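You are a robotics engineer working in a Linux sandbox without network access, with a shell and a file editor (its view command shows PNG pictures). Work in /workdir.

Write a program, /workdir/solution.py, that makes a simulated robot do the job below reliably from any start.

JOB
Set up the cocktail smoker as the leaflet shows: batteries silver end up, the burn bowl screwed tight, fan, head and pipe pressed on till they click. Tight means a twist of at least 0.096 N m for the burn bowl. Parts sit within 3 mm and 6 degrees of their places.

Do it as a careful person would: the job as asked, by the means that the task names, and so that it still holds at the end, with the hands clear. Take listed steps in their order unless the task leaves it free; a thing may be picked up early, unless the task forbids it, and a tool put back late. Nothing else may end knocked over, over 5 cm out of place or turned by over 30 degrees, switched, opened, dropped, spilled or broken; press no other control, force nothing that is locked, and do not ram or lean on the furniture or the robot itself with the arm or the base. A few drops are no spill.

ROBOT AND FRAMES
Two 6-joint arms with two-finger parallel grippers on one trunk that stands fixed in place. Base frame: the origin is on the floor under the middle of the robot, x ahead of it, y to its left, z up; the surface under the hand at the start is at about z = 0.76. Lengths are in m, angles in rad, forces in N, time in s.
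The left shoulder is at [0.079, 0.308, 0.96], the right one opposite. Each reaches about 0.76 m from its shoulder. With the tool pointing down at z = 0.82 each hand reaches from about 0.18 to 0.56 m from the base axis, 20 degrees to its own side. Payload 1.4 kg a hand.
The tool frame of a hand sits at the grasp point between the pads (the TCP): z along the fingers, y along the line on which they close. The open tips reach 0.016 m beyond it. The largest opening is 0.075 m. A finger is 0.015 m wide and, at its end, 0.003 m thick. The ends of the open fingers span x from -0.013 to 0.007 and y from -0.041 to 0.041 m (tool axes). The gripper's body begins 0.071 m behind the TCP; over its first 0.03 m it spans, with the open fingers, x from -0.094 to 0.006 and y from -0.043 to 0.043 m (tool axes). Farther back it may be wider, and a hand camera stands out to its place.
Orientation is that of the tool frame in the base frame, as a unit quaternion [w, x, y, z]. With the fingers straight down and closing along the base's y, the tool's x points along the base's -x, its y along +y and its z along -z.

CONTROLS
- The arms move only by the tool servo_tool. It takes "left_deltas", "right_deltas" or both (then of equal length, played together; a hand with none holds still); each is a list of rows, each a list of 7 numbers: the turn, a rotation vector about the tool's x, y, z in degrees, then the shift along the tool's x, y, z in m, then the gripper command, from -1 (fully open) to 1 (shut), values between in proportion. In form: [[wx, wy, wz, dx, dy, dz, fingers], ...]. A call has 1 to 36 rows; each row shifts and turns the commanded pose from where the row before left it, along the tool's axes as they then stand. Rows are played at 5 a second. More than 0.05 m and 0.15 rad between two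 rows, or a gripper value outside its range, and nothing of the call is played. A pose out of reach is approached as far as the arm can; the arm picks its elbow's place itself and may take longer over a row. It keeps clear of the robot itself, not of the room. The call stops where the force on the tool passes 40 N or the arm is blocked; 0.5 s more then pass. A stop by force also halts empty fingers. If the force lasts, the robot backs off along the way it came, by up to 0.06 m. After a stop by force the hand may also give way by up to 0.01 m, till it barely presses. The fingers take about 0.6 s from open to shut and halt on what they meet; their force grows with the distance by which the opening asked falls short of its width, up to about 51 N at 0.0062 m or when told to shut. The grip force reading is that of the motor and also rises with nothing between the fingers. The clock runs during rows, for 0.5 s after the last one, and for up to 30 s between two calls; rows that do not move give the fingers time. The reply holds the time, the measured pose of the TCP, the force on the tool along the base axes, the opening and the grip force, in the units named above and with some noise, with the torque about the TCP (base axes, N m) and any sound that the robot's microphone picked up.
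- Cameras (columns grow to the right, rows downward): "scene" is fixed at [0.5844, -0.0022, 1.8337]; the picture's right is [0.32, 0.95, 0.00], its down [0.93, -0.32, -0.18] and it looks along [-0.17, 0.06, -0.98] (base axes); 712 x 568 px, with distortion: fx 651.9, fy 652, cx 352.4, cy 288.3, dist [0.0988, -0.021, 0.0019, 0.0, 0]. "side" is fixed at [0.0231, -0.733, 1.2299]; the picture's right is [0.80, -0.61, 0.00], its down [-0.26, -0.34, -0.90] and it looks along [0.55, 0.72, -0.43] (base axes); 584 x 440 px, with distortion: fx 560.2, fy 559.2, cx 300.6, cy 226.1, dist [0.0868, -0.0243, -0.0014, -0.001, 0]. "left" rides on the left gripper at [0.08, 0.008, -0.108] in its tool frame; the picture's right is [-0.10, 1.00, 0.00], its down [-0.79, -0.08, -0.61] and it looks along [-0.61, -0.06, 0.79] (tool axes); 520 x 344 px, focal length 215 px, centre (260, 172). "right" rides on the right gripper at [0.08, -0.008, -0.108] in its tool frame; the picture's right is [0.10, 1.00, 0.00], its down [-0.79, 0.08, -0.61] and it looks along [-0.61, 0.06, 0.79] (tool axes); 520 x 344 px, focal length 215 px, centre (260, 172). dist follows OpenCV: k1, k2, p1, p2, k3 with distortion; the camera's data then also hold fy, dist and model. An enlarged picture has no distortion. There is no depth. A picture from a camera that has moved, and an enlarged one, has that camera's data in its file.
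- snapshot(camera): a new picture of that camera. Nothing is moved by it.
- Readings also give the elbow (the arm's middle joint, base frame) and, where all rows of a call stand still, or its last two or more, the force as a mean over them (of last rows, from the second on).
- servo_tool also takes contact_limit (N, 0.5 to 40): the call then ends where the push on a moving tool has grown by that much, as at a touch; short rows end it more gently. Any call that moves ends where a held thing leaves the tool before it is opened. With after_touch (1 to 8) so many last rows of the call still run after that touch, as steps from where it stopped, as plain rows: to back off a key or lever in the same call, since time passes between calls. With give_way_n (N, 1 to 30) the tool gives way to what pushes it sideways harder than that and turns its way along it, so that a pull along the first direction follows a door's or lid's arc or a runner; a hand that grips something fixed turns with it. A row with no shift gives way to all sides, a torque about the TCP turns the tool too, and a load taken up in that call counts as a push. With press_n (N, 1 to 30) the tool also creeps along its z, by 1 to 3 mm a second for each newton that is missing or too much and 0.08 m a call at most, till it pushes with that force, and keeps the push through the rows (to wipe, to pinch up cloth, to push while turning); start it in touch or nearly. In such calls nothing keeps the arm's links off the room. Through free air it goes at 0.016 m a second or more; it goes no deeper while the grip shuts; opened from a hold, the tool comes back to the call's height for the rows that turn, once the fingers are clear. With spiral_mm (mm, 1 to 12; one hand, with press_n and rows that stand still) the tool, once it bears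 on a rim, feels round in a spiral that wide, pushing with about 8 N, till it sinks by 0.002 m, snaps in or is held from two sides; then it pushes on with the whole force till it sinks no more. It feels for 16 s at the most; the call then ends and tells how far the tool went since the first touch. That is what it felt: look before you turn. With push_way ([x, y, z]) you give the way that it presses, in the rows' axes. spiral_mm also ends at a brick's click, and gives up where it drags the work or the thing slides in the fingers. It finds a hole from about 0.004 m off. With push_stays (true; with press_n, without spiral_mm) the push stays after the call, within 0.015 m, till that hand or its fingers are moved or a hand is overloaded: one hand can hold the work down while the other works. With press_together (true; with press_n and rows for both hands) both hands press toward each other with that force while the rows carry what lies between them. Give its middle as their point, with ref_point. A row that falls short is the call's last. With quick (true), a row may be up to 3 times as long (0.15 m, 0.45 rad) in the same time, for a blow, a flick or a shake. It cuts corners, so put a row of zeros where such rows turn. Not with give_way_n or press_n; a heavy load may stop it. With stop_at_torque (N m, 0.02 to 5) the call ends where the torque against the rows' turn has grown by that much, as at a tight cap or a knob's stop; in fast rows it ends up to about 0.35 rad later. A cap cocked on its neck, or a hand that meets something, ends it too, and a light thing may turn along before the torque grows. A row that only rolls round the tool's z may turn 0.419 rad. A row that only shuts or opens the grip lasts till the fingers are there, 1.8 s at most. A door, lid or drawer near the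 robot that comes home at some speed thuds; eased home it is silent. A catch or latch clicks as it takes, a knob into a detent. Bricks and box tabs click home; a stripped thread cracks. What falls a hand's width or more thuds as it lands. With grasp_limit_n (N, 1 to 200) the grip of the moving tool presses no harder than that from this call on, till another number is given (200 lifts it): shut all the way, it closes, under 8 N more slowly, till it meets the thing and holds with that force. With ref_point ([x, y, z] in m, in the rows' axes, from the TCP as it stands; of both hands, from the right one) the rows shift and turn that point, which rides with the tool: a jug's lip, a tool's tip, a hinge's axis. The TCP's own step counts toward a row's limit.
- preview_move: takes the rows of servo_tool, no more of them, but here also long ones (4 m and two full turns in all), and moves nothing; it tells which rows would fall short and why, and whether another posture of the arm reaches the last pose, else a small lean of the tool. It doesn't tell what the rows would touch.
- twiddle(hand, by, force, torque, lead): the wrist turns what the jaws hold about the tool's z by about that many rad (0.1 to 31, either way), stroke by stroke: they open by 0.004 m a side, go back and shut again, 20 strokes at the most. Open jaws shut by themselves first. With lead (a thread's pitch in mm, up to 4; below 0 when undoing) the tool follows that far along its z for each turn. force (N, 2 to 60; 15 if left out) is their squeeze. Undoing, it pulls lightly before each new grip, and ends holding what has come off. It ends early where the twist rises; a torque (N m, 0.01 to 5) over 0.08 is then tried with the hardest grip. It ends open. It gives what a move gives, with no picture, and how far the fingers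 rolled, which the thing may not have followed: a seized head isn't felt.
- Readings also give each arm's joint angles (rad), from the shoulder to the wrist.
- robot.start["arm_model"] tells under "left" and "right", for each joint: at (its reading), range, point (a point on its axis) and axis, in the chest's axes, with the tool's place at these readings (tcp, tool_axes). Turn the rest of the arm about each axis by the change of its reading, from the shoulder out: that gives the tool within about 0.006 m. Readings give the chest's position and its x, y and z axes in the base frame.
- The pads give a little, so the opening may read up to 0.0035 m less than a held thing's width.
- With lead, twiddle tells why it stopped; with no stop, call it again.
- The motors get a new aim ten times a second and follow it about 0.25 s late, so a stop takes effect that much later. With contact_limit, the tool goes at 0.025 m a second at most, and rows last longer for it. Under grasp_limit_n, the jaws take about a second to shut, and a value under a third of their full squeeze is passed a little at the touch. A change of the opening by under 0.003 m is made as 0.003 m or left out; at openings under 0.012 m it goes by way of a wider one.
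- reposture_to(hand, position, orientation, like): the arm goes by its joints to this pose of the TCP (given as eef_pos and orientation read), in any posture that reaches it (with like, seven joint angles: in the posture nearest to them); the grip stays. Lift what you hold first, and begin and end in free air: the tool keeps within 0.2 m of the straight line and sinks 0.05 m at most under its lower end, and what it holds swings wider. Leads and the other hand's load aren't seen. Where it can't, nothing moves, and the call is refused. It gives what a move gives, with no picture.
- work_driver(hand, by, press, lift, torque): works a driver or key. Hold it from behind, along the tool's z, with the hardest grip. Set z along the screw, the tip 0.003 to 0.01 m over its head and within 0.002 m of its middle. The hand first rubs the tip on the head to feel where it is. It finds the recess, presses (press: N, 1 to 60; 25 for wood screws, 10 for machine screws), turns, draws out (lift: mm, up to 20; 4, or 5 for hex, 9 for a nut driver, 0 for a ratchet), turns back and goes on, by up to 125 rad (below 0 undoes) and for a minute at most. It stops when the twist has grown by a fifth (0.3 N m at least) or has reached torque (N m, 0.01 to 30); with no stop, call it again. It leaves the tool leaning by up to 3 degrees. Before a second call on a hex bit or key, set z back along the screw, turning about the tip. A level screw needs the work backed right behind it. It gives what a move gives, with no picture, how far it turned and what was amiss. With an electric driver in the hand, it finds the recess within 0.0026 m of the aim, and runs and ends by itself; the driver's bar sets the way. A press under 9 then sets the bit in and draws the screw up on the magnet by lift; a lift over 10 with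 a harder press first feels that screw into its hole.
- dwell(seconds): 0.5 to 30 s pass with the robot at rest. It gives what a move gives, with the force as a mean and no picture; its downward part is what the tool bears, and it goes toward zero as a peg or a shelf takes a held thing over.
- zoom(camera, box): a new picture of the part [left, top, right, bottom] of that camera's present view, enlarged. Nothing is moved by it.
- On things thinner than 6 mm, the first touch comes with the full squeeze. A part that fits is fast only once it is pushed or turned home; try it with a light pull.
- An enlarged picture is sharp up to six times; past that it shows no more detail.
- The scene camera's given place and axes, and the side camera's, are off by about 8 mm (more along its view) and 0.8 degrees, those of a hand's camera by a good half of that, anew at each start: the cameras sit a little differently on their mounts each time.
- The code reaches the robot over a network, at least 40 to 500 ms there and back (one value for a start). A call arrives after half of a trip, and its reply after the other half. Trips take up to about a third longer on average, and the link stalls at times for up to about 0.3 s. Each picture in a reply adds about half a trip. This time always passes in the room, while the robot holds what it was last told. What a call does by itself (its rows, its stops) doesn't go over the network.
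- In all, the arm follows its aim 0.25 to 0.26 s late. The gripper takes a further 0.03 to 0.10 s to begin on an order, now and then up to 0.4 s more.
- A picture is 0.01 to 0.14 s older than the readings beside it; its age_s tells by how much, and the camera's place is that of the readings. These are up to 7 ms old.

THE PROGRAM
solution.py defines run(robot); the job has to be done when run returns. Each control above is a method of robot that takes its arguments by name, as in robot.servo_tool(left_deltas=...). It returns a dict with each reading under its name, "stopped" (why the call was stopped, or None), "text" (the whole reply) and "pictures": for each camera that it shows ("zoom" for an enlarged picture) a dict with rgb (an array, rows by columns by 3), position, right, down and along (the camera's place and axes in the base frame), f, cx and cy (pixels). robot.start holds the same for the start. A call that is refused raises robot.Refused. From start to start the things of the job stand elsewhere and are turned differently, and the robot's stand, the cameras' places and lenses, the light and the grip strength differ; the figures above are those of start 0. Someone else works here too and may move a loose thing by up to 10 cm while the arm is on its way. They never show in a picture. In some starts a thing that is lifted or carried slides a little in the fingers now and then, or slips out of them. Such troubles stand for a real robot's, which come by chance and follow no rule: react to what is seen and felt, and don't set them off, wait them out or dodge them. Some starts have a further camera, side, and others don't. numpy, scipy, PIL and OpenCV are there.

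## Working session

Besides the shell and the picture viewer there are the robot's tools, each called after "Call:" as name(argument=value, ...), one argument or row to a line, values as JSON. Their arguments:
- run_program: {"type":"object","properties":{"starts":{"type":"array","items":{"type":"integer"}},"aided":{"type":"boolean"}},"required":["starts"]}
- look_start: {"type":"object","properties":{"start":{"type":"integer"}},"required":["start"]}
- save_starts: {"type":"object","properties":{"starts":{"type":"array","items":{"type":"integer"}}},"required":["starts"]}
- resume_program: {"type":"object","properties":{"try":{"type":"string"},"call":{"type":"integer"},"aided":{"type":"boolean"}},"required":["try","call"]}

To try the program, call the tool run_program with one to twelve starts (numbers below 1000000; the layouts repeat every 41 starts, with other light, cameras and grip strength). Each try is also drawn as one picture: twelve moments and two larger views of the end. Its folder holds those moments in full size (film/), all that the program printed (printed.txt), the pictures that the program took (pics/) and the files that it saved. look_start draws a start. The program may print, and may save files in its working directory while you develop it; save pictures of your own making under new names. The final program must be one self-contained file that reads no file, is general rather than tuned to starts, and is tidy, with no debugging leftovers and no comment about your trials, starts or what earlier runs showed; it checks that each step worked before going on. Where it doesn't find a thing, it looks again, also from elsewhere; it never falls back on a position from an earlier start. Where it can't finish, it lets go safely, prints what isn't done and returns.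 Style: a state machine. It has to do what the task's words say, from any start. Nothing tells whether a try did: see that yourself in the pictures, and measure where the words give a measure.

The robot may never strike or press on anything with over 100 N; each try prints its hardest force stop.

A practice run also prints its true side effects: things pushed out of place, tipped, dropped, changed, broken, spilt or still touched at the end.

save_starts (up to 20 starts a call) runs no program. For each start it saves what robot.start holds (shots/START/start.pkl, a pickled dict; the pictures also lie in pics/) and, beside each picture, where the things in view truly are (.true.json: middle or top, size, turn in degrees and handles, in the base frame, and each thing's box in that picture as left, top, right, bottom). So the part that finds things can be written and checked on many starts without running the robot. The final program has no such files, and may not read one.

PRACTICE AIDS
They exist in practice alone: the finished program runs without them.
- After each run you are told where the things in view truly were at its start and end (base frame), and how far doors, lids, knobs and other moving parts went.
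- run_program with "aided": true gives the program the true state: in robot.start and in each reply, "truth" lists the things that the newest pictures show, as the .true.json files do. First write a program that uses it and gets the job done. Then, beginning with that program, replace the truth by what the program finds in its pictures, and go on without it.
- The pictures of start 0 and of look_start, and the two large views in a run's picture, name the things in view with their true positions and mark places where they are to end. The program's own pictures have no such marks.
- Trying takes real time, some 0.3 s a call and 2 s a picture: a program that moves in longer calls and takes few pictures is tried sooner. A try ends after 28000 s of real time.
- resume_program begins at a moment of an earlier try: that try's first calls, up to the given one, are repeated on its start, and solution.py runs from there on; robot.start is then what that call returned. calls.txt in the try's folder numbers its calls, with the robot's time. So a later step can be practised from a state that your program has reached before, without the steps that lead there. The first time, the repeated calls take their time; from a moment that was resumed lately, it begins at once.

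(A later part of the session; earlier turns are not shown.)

```bash
cd /workdir && for s in 45 48 49 52 53 54 55 56 57 59; do python tools/sum.py 039_start$s | grep -E "^#|LOST|BACK_OFF|PUT_DOWN|RECENTRE|SWAP|unsettled|leant|reach|pipe|bowl|glass" | cut -c1-420; done
```

```text
# 039_start45
  'bowl' t401 a@311 (right 2.9 (-10 30) (30 30))  0.88 0.84 g c align x2 0.75/2(0.2 0.2 16.2) i thread 0.74/2(-0.1 0.8 3.4) ssssssssss T T T r check 0.77/2(-0.2 0.2 0.1)
  'glass' t702 a@467 (left 2.0 (-0 15) (-20 15))  0.86 0.86 g c align x3 0.66/2(-0.4 -0.6 12.1) i r check 0.61/2(0.1 -0.5 -0.5)
  'pipe' t882 a@605 (right 13.4 (24 33) (1 40)) (relay ([19.   -3.21 79.33]) (-29 48)) 0.77 0.89 0.88 g hand_over 0.78 0.80 c align x2 0.71/2(-0.2 0.2 25.9) i p !['heard: snap'] r check 0.78/2(-0.5 1.3 -0.1)
# 039_start48
  'bowl' t503 a@344 (right 3.8 (40 35) (33 35))  0.90 0.86 g c align x4 0.67/2(-0.5 0.4 15.7) i thread 0.61/2(0.3 0.1 3.2) sssssssss T T T r check 0.70/2(-0.1 -0.1 0.1)
  'glass' t828 a@516 (left 1.8 (0 15) (-16 15))  0.90 0.89 g c align x3 0.72/2(0.6 -0.7 15.1) i r check 0.72/2(-0.5 0.1 -0.1)
  'pipe' t1010 a@651 (right 11.0 (-1 52) (4 50)) (relay ([19.   -3.83 78.71]) (-60 50)) 0.86 0.89 0.85 g hand_over 0.80 0.88 c align MOVED[-1.7 2.3 1.3|4.5 -0.5 -2.7] x3 0.79/2(0.0 0.6 25.4) i p !['heard: snap'] r check 0.82/2(-0.8 0.1 -0.6)
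# 039_start49
  'bowl' t473 a@321 (right 3.3 (-10 30) (33 30))  0.89 0.85 g c align x2 0.72/2(-0.5 -0.3 14.3) i thread 0.70/2(0.1 0.4 3.3) ssssssssss T T T r check 0.65/2(0.3 -0.0 0.3)
  'glass' t818 a@489 (left 1.8 (0 15) (-17 15))  0.86 0.87 g c align x4 0.64/2(0.6 -0.5 13.2) i r check 0.74/2(-0.0 -0.7 -0.4)
  'pipe' t1040 a@636 (right 14.5 (37 57) (4 40)) (relay ([19.   -3.21 79.33]) (-93 49)) 0.77 0.69 0.75 g hand_over 0.90 0.83 c align x3 0.78/2(0.2 0.2 24.9) i p !['heard: snap'] r check 0.76/2(-0.7 2.2 -0.3)
# 039_start52
  'bowl' t501 a@318 (right 2.0 (-10 20) (25 20))  0.90 0.86 g c align MOVED[0.5 0.7 -0.1|-0.1 -0.7 4.4] x3 0.72/2(-0.2 -0.3 14.9) i thread 0.81/2(-0.1 -0.1 3.5) sssssssss T T T r check 0.78/2(-0.3 -0.4 -0.5)
  'glass' t838 a@483 (left 2.7 (-0 25) (-25 25))  0.89 0.89 g c align x3 0.67/2(-0.2 0.2 12.8) i r check 0.67/2(-0.2 -0.8 -0.3)
  'ice' t923 a@536 (left 3.1 (-10 25) (-25 25))  0.92 0.96 g c align unsettled x4 0.85/2(0.5 0.1 7.1) i r check 0.73/2(0.3 0.5 -38.9)
  'pipe' t1083 a@640 (right 21.8 (9 42) (-4 50)) (relay ([19.   -3.83 78.71]) (-106 49)) 0.90 0.85 0.84 g hand_over 0.89 0.87 c align x3 0.76/2(-0.2 0.8 24.4) i 0.81/2(-1.5 0.3 13.3) p !['heard: snap'] r check 0.80/2(-1.5 -0.3 0.8)
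# 039_start53
  'second battery' t175 a@128 (right 5.6 (8 35) (34 35))  0.86 0.88 g c align unsettled x3 0.83/2(-0.7 -0.1 39.5) i p r check 0.76/2(0.4 -0.2 -0.3)
  'bowl' t445 a@303 (right 3.3 (10 35) (34 35))  0.12 LOST@305 FIND@305 a@316 (right 3.6 (30 35) (34 35))  0.89 0.89 g c align x2 0.65/2(-0.2 0.2 16.8) i thread 0.70/2(-0.6 0.2 3.9) sssssssss T T T r check 0.81/2(-0.1 0.5 -0.3)
  'glass' t777 a@471 (left 1.8 (-0 15) (-16 15))  0.87 0.87 g c align x2 0.65/2(-0.1 -0.1 12.5) i r check 0.61/2(0.7 -0.9 -0.7)
  'dome' t890 a@550 (left 2.5 (-0 25) (-16 25))  0.86 0.80 g c align unsettled unsettled x4 0.67/2(-0.4 0.1 11.8) i r check 0.69/2(-1.3 -1.1 -0.2)
  'pipe' t980 a@611 (right 17.7 (31 56) (4 40)) (relay ([19.   -3.21 79.33]) (-108 49)) 0.78 0.77 0.83 g hand_over 0.86 0.85 c align x4 0.75/2(0.1 0.9 25.5) i 0.76/2(-1.1 1.2 13.8) p !['heard: snap'] r check 0.74/2(-0.7 -0.3 -0.1)
# 039_start54
  'head' t375 a@255 (right 4.5 (21 30) (28 30))  0.22 0.19 LOST@258 FIND@258 a@279 (right 4.5 (23 30) (28 30))  0.87 0.86 0.86 g c align x3 0.66/2(-0.1 0.5 14.5) i p r check 0.72/2(0.2 -0.1 0.2) POKE@334 !['heard: snap'] check 0.76/2(0.1 -0.0 -1.4)
  'bowl' t519 a@354 (right 2.9 (-10 30) (28 30))  0.89 0.80 g c align unsettled x3 0.71/2(-0.1 -0.4 14.8) i thread 0.68/2(0.1 0.1 3.3) sssssssss T T T r check 0.73/2(-0.2 -0.1 0.1)
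  'glass' t860 a@519 (left 2.2 (0 20) (-22 20))  0.88 0.86 g c align x3 0.67/2(-0.0 0.9 13.8) i r check 0.71/2(0.2 -0.8 -0.3)
  'pipe' t1061 a@656 (right 15.5 (24 33) (-2 40)) (relay ([19.   -3.21 79.33]) (-19 35)) 0.80 0.82 0.84 g hand_over 0.77 0.80 c align x2 0.72/2(0.3 0.1 24.9) i p !['heard: snap'] r check 0.77/2(-0.4 -0.2 0.4)
# 039_start55
  'bowl' t451 a@285 (right 2.9 (-10 30) (30 30))  0.88 0.81 g c align x2 0.73/2(0.4 -0.1 14.9) i thread 0.76/2(0.1 0.4 3.3) sssssssss T T T r check 0.75/2(-0.1 -0.2 -0.2)
  'glass' t770 a@435 (left 2.7 (0 25) (-20 25))  0.89 0.88 g c align x3 0.67/2(-0.2 -0.0 11.6) i r check 0.67/2(-0.3 -0.4 -0.4)
  'pipe' t991 a@580 (right 11.1 (-7 52) (0 50)) (relay ([19.   -3.83 78.71]) (-60 50)) 0.76 0.83 0.89 g hand_over 0.84 0.85 c align x3 0.70/2(0.5 0.8 25.9) i 0.75/2(-1.1 0.6 14.0) p !stopped in row 6 (left hand): the arm was blocked; the comma !['heard: snap'] r check 0.79/2(-1.4 0.7 -0.3)
# 039_start56
  'bowl' t423 a@313 (right 2.0 (-10 20) (25 20))  0.89 0.83 g c align x3 0.70/2(-0.6 0.5 16.7) i thread 0.75/2(0.1 0.4 2.8) sssssssss T T T r check 0.67/2(-1.0 0.7 -1.0)
  'glass' t743 a@484 (left 2.2 (0 20) (-25 20))  0.90 0.87 g c align x2 0.66/2(-0.4 0.5 14.7) i r check 0.72/2(0.1 -0.7 -0.3)
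  'pipe' t928 a@623 (right 11.1 (-13 52) (-5 50)) (relay ([19.   -3.83 78.71]) (-60 50)) 0.81 0.82 0.89 g hand_over 0.86 0.81 c align x2 0.79/2(-0.5 0.5 23.4) i p !['heard: snap'] r check 0.83/2(-1.4 0.0 0.0)
# 039_start57
  'second battery' t210 a@150 (right 4.8 (1 25) (13 25))  0.86 0.84 g unsettled c align MOVED[-2.0 -0.1 -0.0|-0.6 -1.4 -4.8] x3 0.82/2(-0.4 0.1 39.7) i p r check 0.78/2(0.6 0.2 -0.4)
  'bowl' t420 a@308 (right 2.2 (-40 20) (23 20))  0.88 0.84 g c align x3 0.67/2(-0.7 0.0 16.1) i thread 0.76/2(-0.0 0.6 3.0) sssssssss T T T r check 0.65/2(-0.7 -0.1 -0.3)
  'glass' t753 a@486 (left 3.0 (0 25) (-27 25))  0.89 0.90 g c align unsettled x4 0.68/2(0.4 1.0 16.2) i r check 0.72/2(-0.3 -0.5 -0.3)
  'dome' t894 a@590 (left 3.5 (0 35) (-27 35))  0.21 LOST@592 FIND@592 a@603 (left 3.5 (0 35) (-27 35))  0.86 0.81 g c align x3 0.67/2(0.4 0.1 13.4) i r check 0.65/2(-1.5 -0.6 1.2)
  'pipe' t968 a@650 (right 13.8 (-25 61) (-7 50)) (relay ([19.   -3.83 78.71]) (-45 50)) 0.89 0.83 0.90 g hand_over 0.79 0.83 c align x4 0.72/2(0.3 0.2 26.0) i p !['heard: snap'] r check 0.79/2(-0.0 1.2 -1.5)
# 039_start59
  'bowl' t488 a@296 (right 2.9 (-10 30) (32 30))  0.89 0.83 g c align x2 0.68/2(0.6 -0.4 14.7) i thread 0.76/2(0.2 1.4 3.0) sssssssss T s T T T r check 0.72/2(0.1 -0.2 -0.1)
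  'glass' t852 a@459 (left 2.2 (0 15) (-18 15))  0.88 0.88 g c align x3 0.64/2(-0.2 -0.1 13.6) i r check 0.66/2(0.1 -0.7 -0.3)
  'pipe' t1073 a@599 (right 15.7 (20 33) (3 40)) (relay ([19.   -3.21 79.33]) (-29 48)) 0.80 0.84 0.90 g hand_over 0.75 0.76 c align x2 0.69/2(0.2 -0.0 25.5) i p !['heard: snap'] r check 0.79/2(-0.2 0.9 -0.0)
```

```bash
cd /workdir && ls && ls src && wc -l src/*.py && grep -n -i -E "mould|ice" runs/039_start46/log.txt | head -150
```

```text
exp
old
pics
runs
shots
solution.py
src
start0
tmp
tools
ORDER
arm.py
geom.py
head.py
job.py
kin.py
match.py
plan.py
room.py
shape.py
sight.py
things.py
   201 src/arm.py
    97 src/geom.py
    25 src/head.py
   619 src/job.py
    65 src/kin.py
   188 src/match.py
   191 src/plan.py
   118 src/room.py
   215 src/shape.py
   269 src/sight.py
   242 src/things.py
  2230 total
307:== approach ['ice'] t 829.1 real 1631 call 526
309:  locate ice 0.37 48 moved [0.0 -0.0 -0.0 deg | -11.1 -20.8 5.6 mm] 1
310:== lost ['ice'] t 839.4 real 1641 call 528
311:== find ['ice'] t 839.4 real 1641 call 528
314:== approach ['ice'] t 854.0 real 1673 call 549
316:  locate ice 0.45 48 moved [0.0 0.0 -0.0 deg | -5.6 -24.1 -2.4 mm] 1
317:== lost ['ice'] t 863.1 real 1681 call 551
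318:== find ['ice'] t 863.1 real 1681 call 551
323:== approach ['ice'] t 884.8 real 1729 call 591
325:  locate ice 0.22 48 moved [0.2 0.4 0.0 deg | 11.9 -8.1 6.2 mm] 1
326:== lost ['ice'] t 894.5 real 1741 call 593
327:== find ['ice'] t 894.5 real 1741 call 593
332:== approach ['ice'] t 920.1 real 1792 call 634
334:  locate ice 0.26 48 moved [0.1 0.7 -0.0 deg | 20.5 -5.5 3.4 mm] 1
335:== lost ['ice'] t 929.6 real 1803 call 636
336:== find ['ice'] t 929.6 real 1803 call 636
342:== approach ['ice'] t 961.1 real 1864 call 687
344:  locate ice 0.44 48 moved [0.1 0.9 0.0 deg | -2.5 -25.4 -0.7 mm] 1
345:== lost ['ice'] t 970.5 real 1874 call 689
346:== find ['ice'] t 970.5 real 1874 call 689
353:== approach ['ice'] t 1008.9 real 1944 call 750
355:  locate ice 0.43 48 moved [0.0 -0.2 0.0 deg | -0.9 -10.8 -3.2 mm] 1
356:== lost ['ice'] t 1017.5 real 1954 call 752
357:== find ['ice'] t 1017.5 real 1954 call 752
364:== approach ['ice'] t 1056.2 real 2032 call 813
366:  locate ice 0.32 48 moved [-1.3 -0.6 0.0 deg | -23.2 1.8 7.4 mm] 1
367:== lost ['ice'] t 1065.6 real 2043 call 815
368:== find ['ice'] t 1065.6 real 2043 call 815
374:== approach ['ice'] t 1098.5 real 2107 call 866
376:  locate ice 0.50 30 moved [0.8 0.3 -0.0 deg | -5.1 -22.5 -0.5 mm] 1
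377:  locate ice 0.43 31 moved [-0.2 -0.2 -0.0 deg | -0.5 -1.8 -0.4 mm] 1
378:== lost ['ice'] t 1110.1 real 2119 call 870
379:== find ['ice'] t 1110.1 real 2119 call 870
385:== approach ['ice'] t 1143.0 real 2180 call 921
387:  locate ice 0.29 43 moved [0.2 0.4 0.0 deg | -8.5 11.7 0.1 mm] 1
388:== lost ['ice'] t 1151.5 real 2187 call 923
389:== give_up ['ice'] t 1151.5 real 2187 call 923
390:== finish ['ice'] t 1151.5 real 2187 call 923
```

```bash
cd /workdir && cat src/job.py
```

```text
# ---------------------------------------------------------------- the job

TWIST = 0.16    # N m at which the bowl counts as tight, with room over the 0.096 that is asked for
HARDEST = 34    # N, short of the force that stops the arm


class State(Enum):
    CHOOSE = auto()
    FIND = auto()
    CALIBRATE = auto()
    APPROACH = auto()
    GRASP = auto()
    HAND_OVER = auto()
    CARRY = auto()
    ALIGN = auto()
    INSERT = auto()
    PRESS = auto()
    THREAD = auto()
    SCREW = auto()
    TIGHTEN = auto()
    RECENTRE = auto()
    RELEASE = auto()
    CHECK = auto()
    POKE = auto()
    LOST = auto()
    BACK_OFF = auto()
    SWAP = auto()
    PUT_DOWN = auto()
    GIVE_UP = auto()
    FINISH = auto()
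    DONE = auto()


PATIENCE = {State.CHOOSE: 40, State.SCREW: 40, State.FIND: 8}    # visits to a state for one part


class Job:
    """The state machine. Each state is the method of its name, which returns the next state."""

    def __init__(self, robot):
        self.link = Link(robot)
        self.arms = self.link.arms
        self.room = Room(self.arms)
        self.sight = Sight(self.link, self.room)
        self.places = self.room.places
        self.todo, self.untouched = list(PARTS), set(PARTS)
        self.arm, self.plan, self.arc, self.twists, self.calibrated = self.arms["right"], Plan(), (0, 0), 0, False
        self.visits, self.failed, self.misses, self.doubts = Counter(), [], [], {}

    def run(self, state=State.CHOOSE):
        while state is not State.DONE:
            self.visits[state] += 1
            if self.visits[state] > PATIENCE.get(state, 12):
                state = State.GIVE_UP
            elif self.arm.load and self.arm.width < self.part.width / 2 and state is not State.FINISH:
                state = State.LOST
            try:
                state = getattr(self, state.name.lower())()
            except Slipped:
                state = State.LOST
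            except (Blocked, self.link.robot.Refused):
                state = State.BACK_OFF

    # ------------------------------------------------------------ what is known of the part in hand

    @property
    def name(self):
        return self.todo[0]

    @property
    def part(self):
        return PARTS[self.name]

    @property
    def shape(self):
        return SHAPES[self.name]

    @property
    def other(self):
        return next(arm for arm in self.arms.values() if arm is not self.arm)

    @property
    def goal(self):
        return self.places[self.part.base] @ shift(*self.part.seat)

    @property
    def held(self):
        return self.arm.tool @ self.arm.hold

    @property
    def height(self):
        """How far the held part is over its seat, in millimetres."""
        return (self.held[2, 3] - self.goal[2, 3]) / MM

    @property
    def clicked(self):
        return self.link.heard.rfind("snap") > self.link.heard.rfind("pop")

    @property
    def missing(self):
        return [name for name in SEARCHES if name in self.todo and name not in (*self.places, self.arm.load)]

    def layouts(self, name):
        """The ways in which a thing may stand or lie, each with the poses of all that goes with it."""
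        if name not in self.untouched:
            return [{name: rest} for rest in (UPRIGHT, *TUMBLED.get(name, ()))]
        for holder, seats in HOLDERS.items():
            if name in seats:
                return [{holder: UPRIGHT, **{rider: at for rider, at in seats.items() if rider in self.untouched}}]
        return [{name: UPRIGHT}]

    def relocate(self, change):
        """Corrects the place of the part, and of all that goes with it."""
        self.places.update({name: change @ self.places[name] for name in self.layouts(self.name)[0]})

    def set_board(self, B):
        """Takes the board, with all that is on it, to stand at B."""
        self.places["board"] = on_ground(B, TABLE)
        self.places.setdefault("leaflet", self.places["board"])
        for name, part in PARTS.items():
            if name not in self.todo:
                self.places[name] = self.places[part.base] @ shift(*part.seat) @ shift(0, 0, -part.fall)

    def follow_board(self):
        """Takes the board's place from the working hand's camera, else from the other. Tells whether either sees it."""
        for arm in (self.arm, self.other):
            if self.sight.board_for(arm) is not None:
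                self.set_board(self.sight.board_for(arm))
                return True
        return False

    def tool_for(self, P):
        """Tool pose that puts the held part at P; a round part may be turned in any way."""
        if not self.part.keyed:
            R = self.plan.put[:3, :3] @ self.arm.hold[:3, :3]
            P = pose(R if self.name == "ice" else rot(np.cross(R[:, 2], P[:3, 2])) @ R, P[:3, 3])
        return P @ inv(self.arm.hold)

    def rise(self, T, P):
        """How far the tool at T has to draw back for its tips to pass over the part at P."""
        return apply(P, self.shape.points)[:, 2].max() - apply(T, TIP)[2] + 0.012

    def pivoted(self, *degrees):
        """The held part's pose, and its poses had it turned between the pads by each of these angles either way."""
        tool, axes = self.arm.tool, [self.arm.tool[:3, 1]] + [self.held[:3, 0]] * (self.name == "pipe")
        return [self.held] + [turned(self.held, rot(axis * way * angle), apply(tool, PAD))
                              for angle, way, axis in product(np.radians(degrees), (1, -1), axes)]

    def showing(self, T, P):
        """How much of the part at P the working hand's camera would see from the tool pose T."""
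        view = self.sight.prospect(self.arm, T, (hand_shape(round(self.arm.opening)), T))
        return view.share(self.shape, P) if self.arm.slack(ik(self.arm.hand, T)) > 0.05 else 0

    def sighted(self, arm, name, guesses, reach, slack):
        """Where this hand's camera has a thing, or None. Less is asked of the fit after each setback."""
        view, rests = self.sight.look(arm, apply(guesses[0], SHAPES[name].points), reach), name in self.places
        glossy = name == "pipe" and rests and not upright(guesses[0])
        fit = self.sight.locate([view.matte() if glossy else view], name, guesses, reach, slack, rests)
        setbacks = min(self.visits[State.LOST] + self.visits[State.PUT_DOWN], 3)
        return fit.pose if fit.support > 0.63 - 0.06 * setbacks else None

    def turn_round(self, slack):
        """Tells whether the part, or its holder if it has one, is seen to face the other way, and puts its place right."""
        name = next(iter(self.layouts(self.name)[0]))
        P = self.places[name]
        reverse = P @ pose(rz(np.pi)) if self.part.keyed else turned(P, rz(np.pi), apply(P, self.shape.middle))
        seen = self.sighted(self.arm, name, [P, reverse], 0.02, slack)
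        if seen is None or gap(seen, reverse)[1] > 1:
            return False
        self.relocate(reverse @ inv(P))
        return True

    def measure(self, *searches):
        """Where both hands' cameras have the part with respect to the board, or None.

        Each search is a list of guesses and a reach; they are made in turn until one fits well.
        """
        P, least = None, 0.47
        for guesses, reach in searches:
            fit = self.sight.locate(self.sight.views_of(self.name, guesses[0], reach), self.name, guesses, reach, 2)
            if fit.support > least:
                P, least = fit.pose, fit.support + 0.06
            if fit.support > 0.57:
                break
        return P

    def offset(self):
        """Where the held part's foot is, in millimetres from its seat."""
        P = self.measure(([self.held], 0.004))
        return (inv(self.goal) @ (self.held if P is None else P))[:3, 3] / MM

    # ------------------------------------------------------------ moves that several states make

    def close_on(self, arm, T, P, deeper=0.0):
        """Brings the open fingers to the tool pose T and shuts them on the part at P. Tells whether they hold it.

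        They go on by deeper, unless they meet the table first.
        """
        for _ in range(2):
            arm.glide(backed(T, 0.004), 0.3)
            arm.adrift |= not arm.settle(backed(T, 0.004), PAD, 1.5 * MM)
            arm.glide(backed(T, -deeper), 0.1)
            if gap(arm.tool, T)[0] < 0.0045 + deeper:
                break
        else:
            return False
        arm.hold = inv(arm.tool) @ P
        arm.grip(0, self.part.squeeze)
        if -4 < arm.width - self.part.width < 2:
            return True
        arm.grip(self.part.width + 14)
        return False

    def let_go(self, P, by):
        """Opens the fingers by so many millimetres and draws them up off the part, which stays at P."""
        arm, self.places[self.name] = self.arm, P
        arm.unload()
        arm.grip(self.part.width + by)
        if arm.width < arm.opening - 1.5:
            arm.grip(arm.width - 3)
        arm.glide(backed(arm.tool, self.rise(arm.tool, P)), 0.25)

    def bear_down(self, T, point, most):
        """Presses ever harder with a point of the tool until the part is home, as it is with the tool at T."""
        arm, force, start = self.arm, 0, self.arm.aimed
        give = arm.give(arm.joints, self.goal[:3, :3] @ [self.part.slant, 0, -1], point)
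        while force < most and arm.play(start + np.outer(np.minimum(force + np.array([1, 2, 3, 4, 4, 4]), most), give)):
            force = min(force + 4, most)
            x, y, z = (arm.tool - T)[:3, 3] / MM
            home = self.clicked and "pop" not in self.link.heard if self.part.clicks else force > 4 and z < -0.1 * force
            if home or np.hypot(x, y) > 12:
                break
        arm.play(start + np.outer(np.linspace(0.8 * force, 0, int(force) // 4 + 2), give))
        arm.glide(moved(arm.tool, 0.002 * UP), 0.1)

    def round_bowl(self, start, end, height=0.0):
        """Joint angles that swing the hand round the bowl's axis from one angle to another."""
        T, angles = self.tool_for(self.goal @ shift(0, 0, height)), np.linspace(start, end, int(abs(end - start) / 0.08) + 2)
        return [ik(self.arm.hand, turned(T, rz(angle), self.goal[:3, 3])) for angle in angles]

    def free_arc(self):
        """The angles between which the open hand can swing round the bowl."""
        arm, gauge = self.arm, self.room.gauge(self.arm, self.part.width + 14)

        def free(angle):
            q = self.round_bowl(angle, angle)[0]
            return arm.slack(q) > 0.12 and gauge(fk(arm.hand, q)) > 0.003

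        return [[0.2 * way, *takewhile(free, way * np.arange(0.3, 0.95, 0.1))][-1] for way in (1, -1)]

    def regrip(self, angle, squeeze):
        """Opens the fingers, swings them round the bowl and shuts them again. Tells whether they hold it."""
        arm = self.arm
        arm.grip(self.part.width + 14)
        path = self.round_bowl(yaw_of(arm.tool @ inv(self.tool_for(self.goal))), angle)
        start, end = fk(arm.hand, path[0]), fk(arm.hand, path[-1])
        if np.linalg.norm((arm.tool - start)[:2, 3]) > 0.012:
            return False
        arm.follow([arm.joints, *path], 1.3)
        if gap(arm.tool, end)[0] > 0.003:
            arm.settle(end, PAD, 1.5 * MM)
        arm.grip(0, squeeze)
        return abs(arm.width - self.part.width) < 2.5

    def stroke(self, start, end, pace, twist):
        """Turns the gripped bowl from one angle toward another. Tells whether it has met the twist on the way."""
        self.arm.follow(self.round_bowl(start, end), pace, stop_at_torque=twist)
        return "torque" in (self.link.readings["stopped"] or "") and abs(self.arm.width - self.part.width) < 2.5

    # ------------------------------------------------------------ states

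    def choose(self):
        if not self.todo:
            return State.FINISH
        if "board" not in self.places or self.calibrated and self.name in self.missing:
            return State.FIND
        if not self.calibrated:
            return State.CALIBRATE
        if not self.arm.load:
            return State.APPROACH
        if self.plan.taker is self.other:
            return State.HAND_OVER
        if self.plan.put is None:
            return State.SWAP if self.plan.taker else State.PUT_DOWN
        return State.CARRY

    def find(self):
        """Looks for all that is missing or doubtful, from one place after another, asking less of each later view."""
        shunned = [p for p, q in combinations(self.misses, 2) if np.linalg.norm(p - q) < 0.02]
        for count, view in enumerate(self.sight.overviews(self.arm)):
            if "board" not in self.places and self.sight.register(view):
                self.set_board(self.places["board"])
            for name in SEARCHES:
                if name in (*self.missing, *self.doubts):
                    self.doubts[name] = self.sight.survey(view, self.layouts(name), shunned, self.doubts.get(name, 0))
            self.doubts = {name: margin for name, margin in self.doubts.items() if 0 < margin < 0.25 - 0.04 * count}
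            if "board" in self.places and not (self.calibrated and (self.missing or self.doubts)):
                return State.CHOOSE
        hopeless = ("board" not in self.places or self.name in self.missing) and not self.misses
        self.misses = []
        return State.GIVE_UP if hopeless else State.CHOOSE

    def calibrate(self):
        """Calibrates the arms and the scene camera on the board; all else is then looked for anew."""
        self.doubts.clear()
        for arm in self.arms.values():
            if not self.sight.calibrate(arm):
                self.places.clear()
                return State.FIND
            self.room.park(arm)
        for name in set(self.places) - {"board", "leaflet"}:
            del self.places[name]
        self.sight.calibrate_scene()
        self.calibrated = True
        return State.FIND

    def approach(self):
        """Plans the grips, and finds the part exactly on the way down to it."""
        self.plan = Planner(self.room, self.name, self.goal, self.failed).best()
        P, pick, untouched = self.places[self.name], self.plan.pick, self.name in self.untouched
        if self.plan.cost == np.inf:
            return State.LOST
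        self.arm = arm = self.plan.arm
        if gap(self.other.tool, pick)[0] < 0.25:
            self.room.park(self.other)
        arm.opening, lies, slack = min(self.part.width + 18, OPEN), abs(P[2, 2]) < 0.7, 0.7 if untouched else 4
        starts = [backed(pick, self.rise(pick, P) + up) for up in (0.025, 0.055, 0.085, 0.115)]
        self.room.travel(arm, max(starts, key=lambda T: min(self.showing(T, P), 0.6)))
        if (lies or untouched and self.part.keyed) and self.turn_round(slack):
            return State.APPROACH
        for reach in (0.02, 0.005):
            middle, seen = apply(P, self.shape.middle), self.sighted(arm, self.name, [P], reach, slack)
            if seen is None or untouched and abs(apply(seen, self.shape.middle)[2] - middle[2]) > 0.013:
                self.failed.append(pick)
                return State.LOST
            yaw, slide = yaw_of(seen @ inv(P)), apply(seen, self.shape.middle) - middle
            change = moved(turned(UPRIGHT, rz(yaw * (lies or self.part.keyed)), middle), slide)
            self.relocate(change)
            self.places[self.name] = P = moved(turned(P, rz(yaw), middle), slide)
            pick = change @ pick
            if reach > 0.01:
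                arm.glide(backed(pick, self.rise(pick, P)), 0.5)
            if self.showing(arm.tool, P) < 0.45:
                break
        self.plan = self.plan._replace(pick=pick)
        return State.GRASP

    def grasp(self):
        arm, P = self.arm, self.places[self.name]
        self.untouched.discard(self.name)
        if not self.close_on(arm, self.plan.pick, P, 0 if upright(P) else 0.004):
            self.failed.append(self.plan.pick)
            arm.glide(backed(arm.tool, self.rise(arm.tool, P)), 0.3)
            return State.APPROACH
        arm.load, arm.bare = self.name, arm.sag
        del self.places[self.name]
        T = moved(arm.tool, 0.03 * UP)
        arm.glide(T, 0.25)
        arm.weigh(T)
        return State.CHOOSE

    def hand_over(self):
        """Holds the part out, and has the other hand find it and take it."""
        giver, taker, G, again = self.arm, self.plan.taker, self.plan.grip, self.visits[State.HAND_OVER] % 2 == 0
        self.room.park(taker)
        self.room.travel(giver, self.plan.meeting @ inv(giver.hold))
        taker.opening, guesses = self.part.width + 14, self.pivoted(*(7, 16, 28, 40)[:4 if again else 2])
        for reach, back, margin in ((0.035, 45, 0.055) if again else (0.02, 60, 0.04), (0.006, 30, 0.015)):
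            self.room.travel(taker, guesses[0] @ G @ shift(0, 0, -back), margin)
            guesses = [self.sighted(taker, self.name, guesses, reach, 3)]
            if guesses[0] is None:
                return State.PUT_DOWN if again else State.HAND_OVER
            P = guesses[0]
            giver.hold = inv(giver.tool) @ P
            if taker.slack(ik(taker.hand, P @ G)) < 0.03:
                return State.SWAP
        if not self.close_on(taker, P @ G, P):
            taker.glide(taker.tool @ shift(0, 0, -40), 0.3)
            return State.HAND_OVER if self.visits[State.HAND_OVER] % 4 else State.PUT_DOWN
        giver.unload()
        self.arm, taker.load, taker.bare = taker, self.name, taker.sag
        giver.grip(self.part.width + 14)
        giver.glide(giver.tool @ shift(0, 0, -50), 0.3)
        return State.CHOOSE

    def carry(self):
        """Puts the free hand where its camera sees the part's place from the side, and brings the part over it."""
        watcher, part = self.other, self.part
        tools = [self.tool_for(self.goal @ shift(0, 0, height)) for height in (part.sink + part.over, part.sink / 2)]
        T = self.sight.post(watcher, self.arm, tools, 0.15 if self.visits[State.CARRY] == 1 else -1)
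        if T is None:
            self.room.park(watcher)
        elif gap(watcher.tool, T)[0] > 0.001 or watcher.opening < OPEN:
            watcher.opening = OPEN
            self.room.travel(watcher, T)
        self.room.travel(self.arm, tools[0])
        self.sight.boards.clear()
        return State.ALIGN

    def align(self):
        """Measures the held part against the board, and corrects until it hangs just over its entry.

        If it has met the entry's edge more than once, it is tried a little to one side after another.
        """
        arm, was = self.arm, self.places["board"]
        if not self.follow_board():
            del self.places["board"]
            return State.FIND
        if gap(was, self.places["board"])[0] > 0.02:
            return State.CARRY
        tries = self.visits[State.INSERT]
        entry = self.goal @ shift(*rz(2.4 * tries) @ [self.part.seek * np.sqrt(max(tries - 1, 0)), 0, self.part.sink + 7])
        for turn in range(5):
            P = self.measure(*[([self.held], 0.005), (self.pivoted(7), 0.01), (self.pivoted(16, 28), 0.02)][turn == 0:])
            if P is None:
                return State.CARRY if self.visits[State.CARRY] % 2 else State.PUT_DOWN
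            arm.hold = inv(arm.tool) @ P
            T = self.tool_for(entry)
            if arm.slack(ik(arm.hand, T)) < 0.05:
                return State.SWAP if self.name == "pipe" else State.PUT_DOWN
            near = np.linalg.norm((P - entry)[:2, 3]) < (0.25 + 0.14 * self.part.play + 0.2 * turn) * MM
            if turn and near and gap(arm.tool, T)[1] < 0.01 * self.part.play:
                break
            if gap(arm.tool, T)[0] > 0.005:
                arm.glide(T, 0.3)
            if not arm.settle(T, arm.hold[:3, 3], 0.8 * MM):
                arm.glide(moved(T, 0.012 * UP), 0.3)
        return State.INSERT

    def insert(self):
        """Lowers the part until it bears lightly, and lifts it again if it has met the entry's edge."""
        arm, part = self.arm, self.part
        arm.lower((self.height - max(part.sink - 6.5, 0)) * MM, 0.012, 0 if part.fall else 2)
        self.sight.boards.clear()
        if self.name == "bowl":
            return State.THREAD
        deep = part.sink > 10
        if part.sink and self.height > max(part.sink - (5 if deep else 2.5), 3):
            x, y, z = self.offset()
            if z > part.sink - 3 if deep else z > part.sink - 2 and np.hypot(x, y) > 0.4 * self.visits[State.INSERT]:
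                arm.glide(moved(arm.tool, 0.012 * UP), 0.2)
                return State.ALIGN if self.visits[State.INSERT] % 3 else State.CARRY
        if part.sink > 6.5:
            arm.glide(self.tool_for(self.goal), 0.12)
        return State.PRESS if part.push else State.RELEASE

    def press(self):
        """Presses the held part home. The pipe, which fingertips would slide off, is set anew if it hasn't clicked."""
        self.bear_down(self.tool_for(self.goal), PAD, self.part.push)
        if self.name == "pipe" and not self.clicked and self.visits[State.PRESS] < 3:
            self.arm.glide(self.tool_for(self.goal @ shift(0, 0, self.part.sink + 12)), 0.12)
            return State.ALIGN
        return State.RELEASE

    def thread(self):
        """Turns the bowl, bearing down lightly, so that its thread catches. From then on it is gripped lower down."""
        arm, end = self.arm, self.free_arc()[1]
        arm.follow([arm.joints, *self.round_bowl(-0.1, end, 5)], 0.6, force=2)
        if self.offset()[2] > 6.5:
            arm.follow(self.round_bowl(end, 0, 8), 0.8)
            arm.glide(moved(arm.tool, 0.012 * UP), 0.2)
            return State.ALIGN
        arm.bare, arm.hold = arm.sag, inv(side_grip(apply(self.goal, 7 * MM * UP), self.plan.put[:3, :3])) @ self.goal
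        arm.unload()
        self.arc = self.free_arc()
        self.places[self.name] = self.goal
        return State.SCREW

    def screw(self):
        """One long stroke, with a grip so light that it slips before the thread can strip."""
        if not self.regrip(self.arc[0], 18):
            return State.RECENTRE
        return State.TIGHTEN if self.stroke(*self.arc, 1.1, 0.1) else State.SCREW

    def tighten(self):
        """One short, firmer stroke. The bowl is tight once three in a row have met the twist."""
        angle = min(self.arc[0], 0.3)
        if not self.regrip(angle, 26):
            return State.RECENTRE
        self.twists = self.twists + 1 if self.stroke(angle, angle - 0.5, 0.8, TWIST) else 0
        return (State.SCREW, State.TIGHTEN, State.TIGHTEN, State.RELEASE)[self.twists]

    def recentre(self):
        """Lifts the open fingers off the bowl and sets them round it anew."""
        arm, self.twists = self.arm, self.twists % 3
        arm.grip(self.part.width + 18)
        arm.glide(moved(arm.tool, 0.03 * UP), 0.3)
        arm.glide(moved(self.tool_for(self.goal), 0.035 * UP), 0.6)
        self.sight.boards.clear()
        self.follow_board()
        arm.glide(self.tool_for(self.goal), 0.3)
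        return State.TIGHTEN if self.twists else State.SCREW

    def release(self):
        self.let_go(self.goal, 4 if self.part.fall else 8)
        return State.CHECK

    def check(self):
        """Measures the part in its place. If it stands proud it is pressed again; if it is askew it is set anew."""
        part = self.part
        self.arm.grip(OPEN)
        self.sight.boards.clear()
        seat = self.goal @ shift(0, 0, -part.fall)
        P = self.measure(([seat], 0.008))
        if P is None:
            askew = [seat @ shift(0, 0, part.sink) @ pose(rot(0.3 * axis)) for axis in (0 * UP, *circle(1, 6)[0])]
            P = seat if self.clicked else self.measure((askew, 0.02))
        if P is None:
            return State.LOST
        x, y, z = (inv(seat) @ P)[:3, 3] / MM
        askew = np.hypot(x, y) > part.play + 1 or P[2, 2] < np.cos(0.09) and self.name != "ice"
        if self.name == "bowl":
            if z > part.play:
                return State.RECENTRE
        elif not self.clicked and (askew or z > (part.sink + 0.5 if part.crown else part.play)):
            self.places[self.name] = P
            return State.APPROACH
        elif part.crown and (z > part.play or part.clicks and not self.clicked and self.visits[State.POKE] < 3):
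            return State.POKE
        if self.name == "head":
            self.sight.landmark = HEADED_BOARD
        self.places[self.todo.pop(0)] = seat
        self.visits, self.failed, self.misses, self.link.heard = Counter(), [], [], ""
        return State.CHOOSE

    def poke(self):
        """Presses the part home with the tips of the shut fingers."""
        arm, part = self.arm, self.part
        self.follow_board()
        self.places[self.name] = self.goal
        crown = apply(self.goal, np.array(part.crown) * MM)
        tilts = np.radians(np.arange(10, 56, 5))
        tools = np.array([pose(tool_axes(bearing(arm.hand, crown), tilt), crown) @ pose(p=-TIP) for tilt in tilts])
        T = tools[(strain(arm, tools, 0.02) + 5 * tilts).argmin()]
        arm.opening = 0.0
        self.room.travel(arm, moved(T, 0.03 * UP), 0.01)
        arm.glide(moved(T, 0.01 * UP), 0.3)
        arm.settle(moved(T, 0.01 * UP), TIP, MM)
        arm.lower(0.008, 0.012, 2)
        self.bear_down(T, TIP, HARDEST if part.push > 10 else 10)
        arm.glide(moved(arm.tool, 0.03 * UP), 0.3)
        return State.CHECK

    def lost(self):
        """The part isn't where it was thought to be, or has left the fingers."""
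        arm, layout = self.arm, self.layouts(self.name)[0]
        if arm.load:
            arm.unload()
            arm.glide(moved(arm.tool, 0.03 * UP), 0.5)
        if self.name in self.places:
            self.misses.append(apply(self.places[self.name], self.shape.middle))
        if len(self.misses) > 1:
            self.untouched.discard(self.name)
        for name in layout if self.name in self.untouched else [self.name]:
            self.places.pop(name, None)
        return State.FIND

    def back_off(self):
        """An arm was stopped on its way, so the things on the table are looked for anew, and other grips are tried."""
        for arm in self.arms.values():
            arm.glide(moved(arm.tool, 0.03 * UP + 0.03 * unit(shoulder(arm.hand) - arm.tool[:3, 3])), 0.4)
        if self.arm.load and self.visits[State.BACK_OFF] % 2 == 0:
            return State.PUT_DOWN
        if self.plan.arm:
            self.failed.append(self.plan.pick)
        for name in self.untouched & set(self.todo):
            for member in self.layouts(name)[0]:
                self.places.pop(member, None)
        return State.FIND

    def swap(self):
        """The part sits so in the fingers that this hand can't put it in place, so the other hand is to take it."""
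        self.plan = Planner(self.room, self.name, self.goal, []).swapped(self.arm, self.other)
        return State.CHOOSE

    def put_down(self):
        """Sets the held part on a free spot of the table, from where it can be gripped afresh."""
        self.room.park(self.other)
        arm, bodies, width = self.arm, self.room.bodies(self.arm).values(), round(self.part.width + 10)
        rests = [UPRIGHT] * (self.name != "pipe") + TUMBLED.get(self.name, [])
        radius = np.linalg.norm(self.shape.box[1, :2])
        spots, rim = corners(np.arange(0.36 + radius, 0.6, 0.03), np.arange(-0.36, 0.37, 0.04), [TABLE]), circle(radius, 12)[0]
        rooms = [min(self.room.clearance(np.vstack([rim, rim / 2]) + spot + 0.008 * UP, bodies), 0.045)
                 - 0.05 * np.linalg.norm(spot - arm.tool[:3, 3]) for spot in spots]
        spots = spots[np.argsort(rooms)[::-max(self.visits[State.PUT_DOWN], 1)][:8]]
        places = np.array([pose(rz(yaw), spot) @ rest for spot, yaw, rest in product(spots, HEADINGS, rests)])
        drops = np.maximum(0.006 - headroom(hand_skin(width), places @ inv(arm.hold)), 0)
        tools = moved(places @ inv(arm.hold), drops[:, None] * UP)
        costs = strain(arm, tools, 0.03, self.room.gauge(arm, width)) + 300 * drops - 5 * places[:, 2, 2]
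        best = costs.argmin()
        if costs[best] == np.inf:
            raise Blocked
        self.room.travel(arm, moved(tools[best], 0.02 * UP))
        arm.lower(arm.tool[2, 3] - tools[best, 2, 3], 0.02, 2)
        self.let_go(places[best], 10)
        arm.glide(arm.tool @ shift(0, 0, -40), 0.25)
        return State.CHOOSE

    def give_up(self):
        if self.arm.load:
            with suppress(Slipped, Blocked, self.link.robot.Refused):
                self.put_down()
        return State.FINISH

    def finish(self):
        for arm in (self.arm, self.other):
            with suppress(Slipped, Blocked, self.link.robot.Refused):
                if not arm.load and arm.opening == 0:
                    arm.grip(arm.width + 10)
                    arm.glide(backed(arm.tool, 0.03), 0.3)
                self.room.park(arm)
        print("Not done: " + ", ".join(self.todo) if self.todo else "The smoker is set up.")
        return State.DONE


def run(robot):
    Job(robot).run()
```

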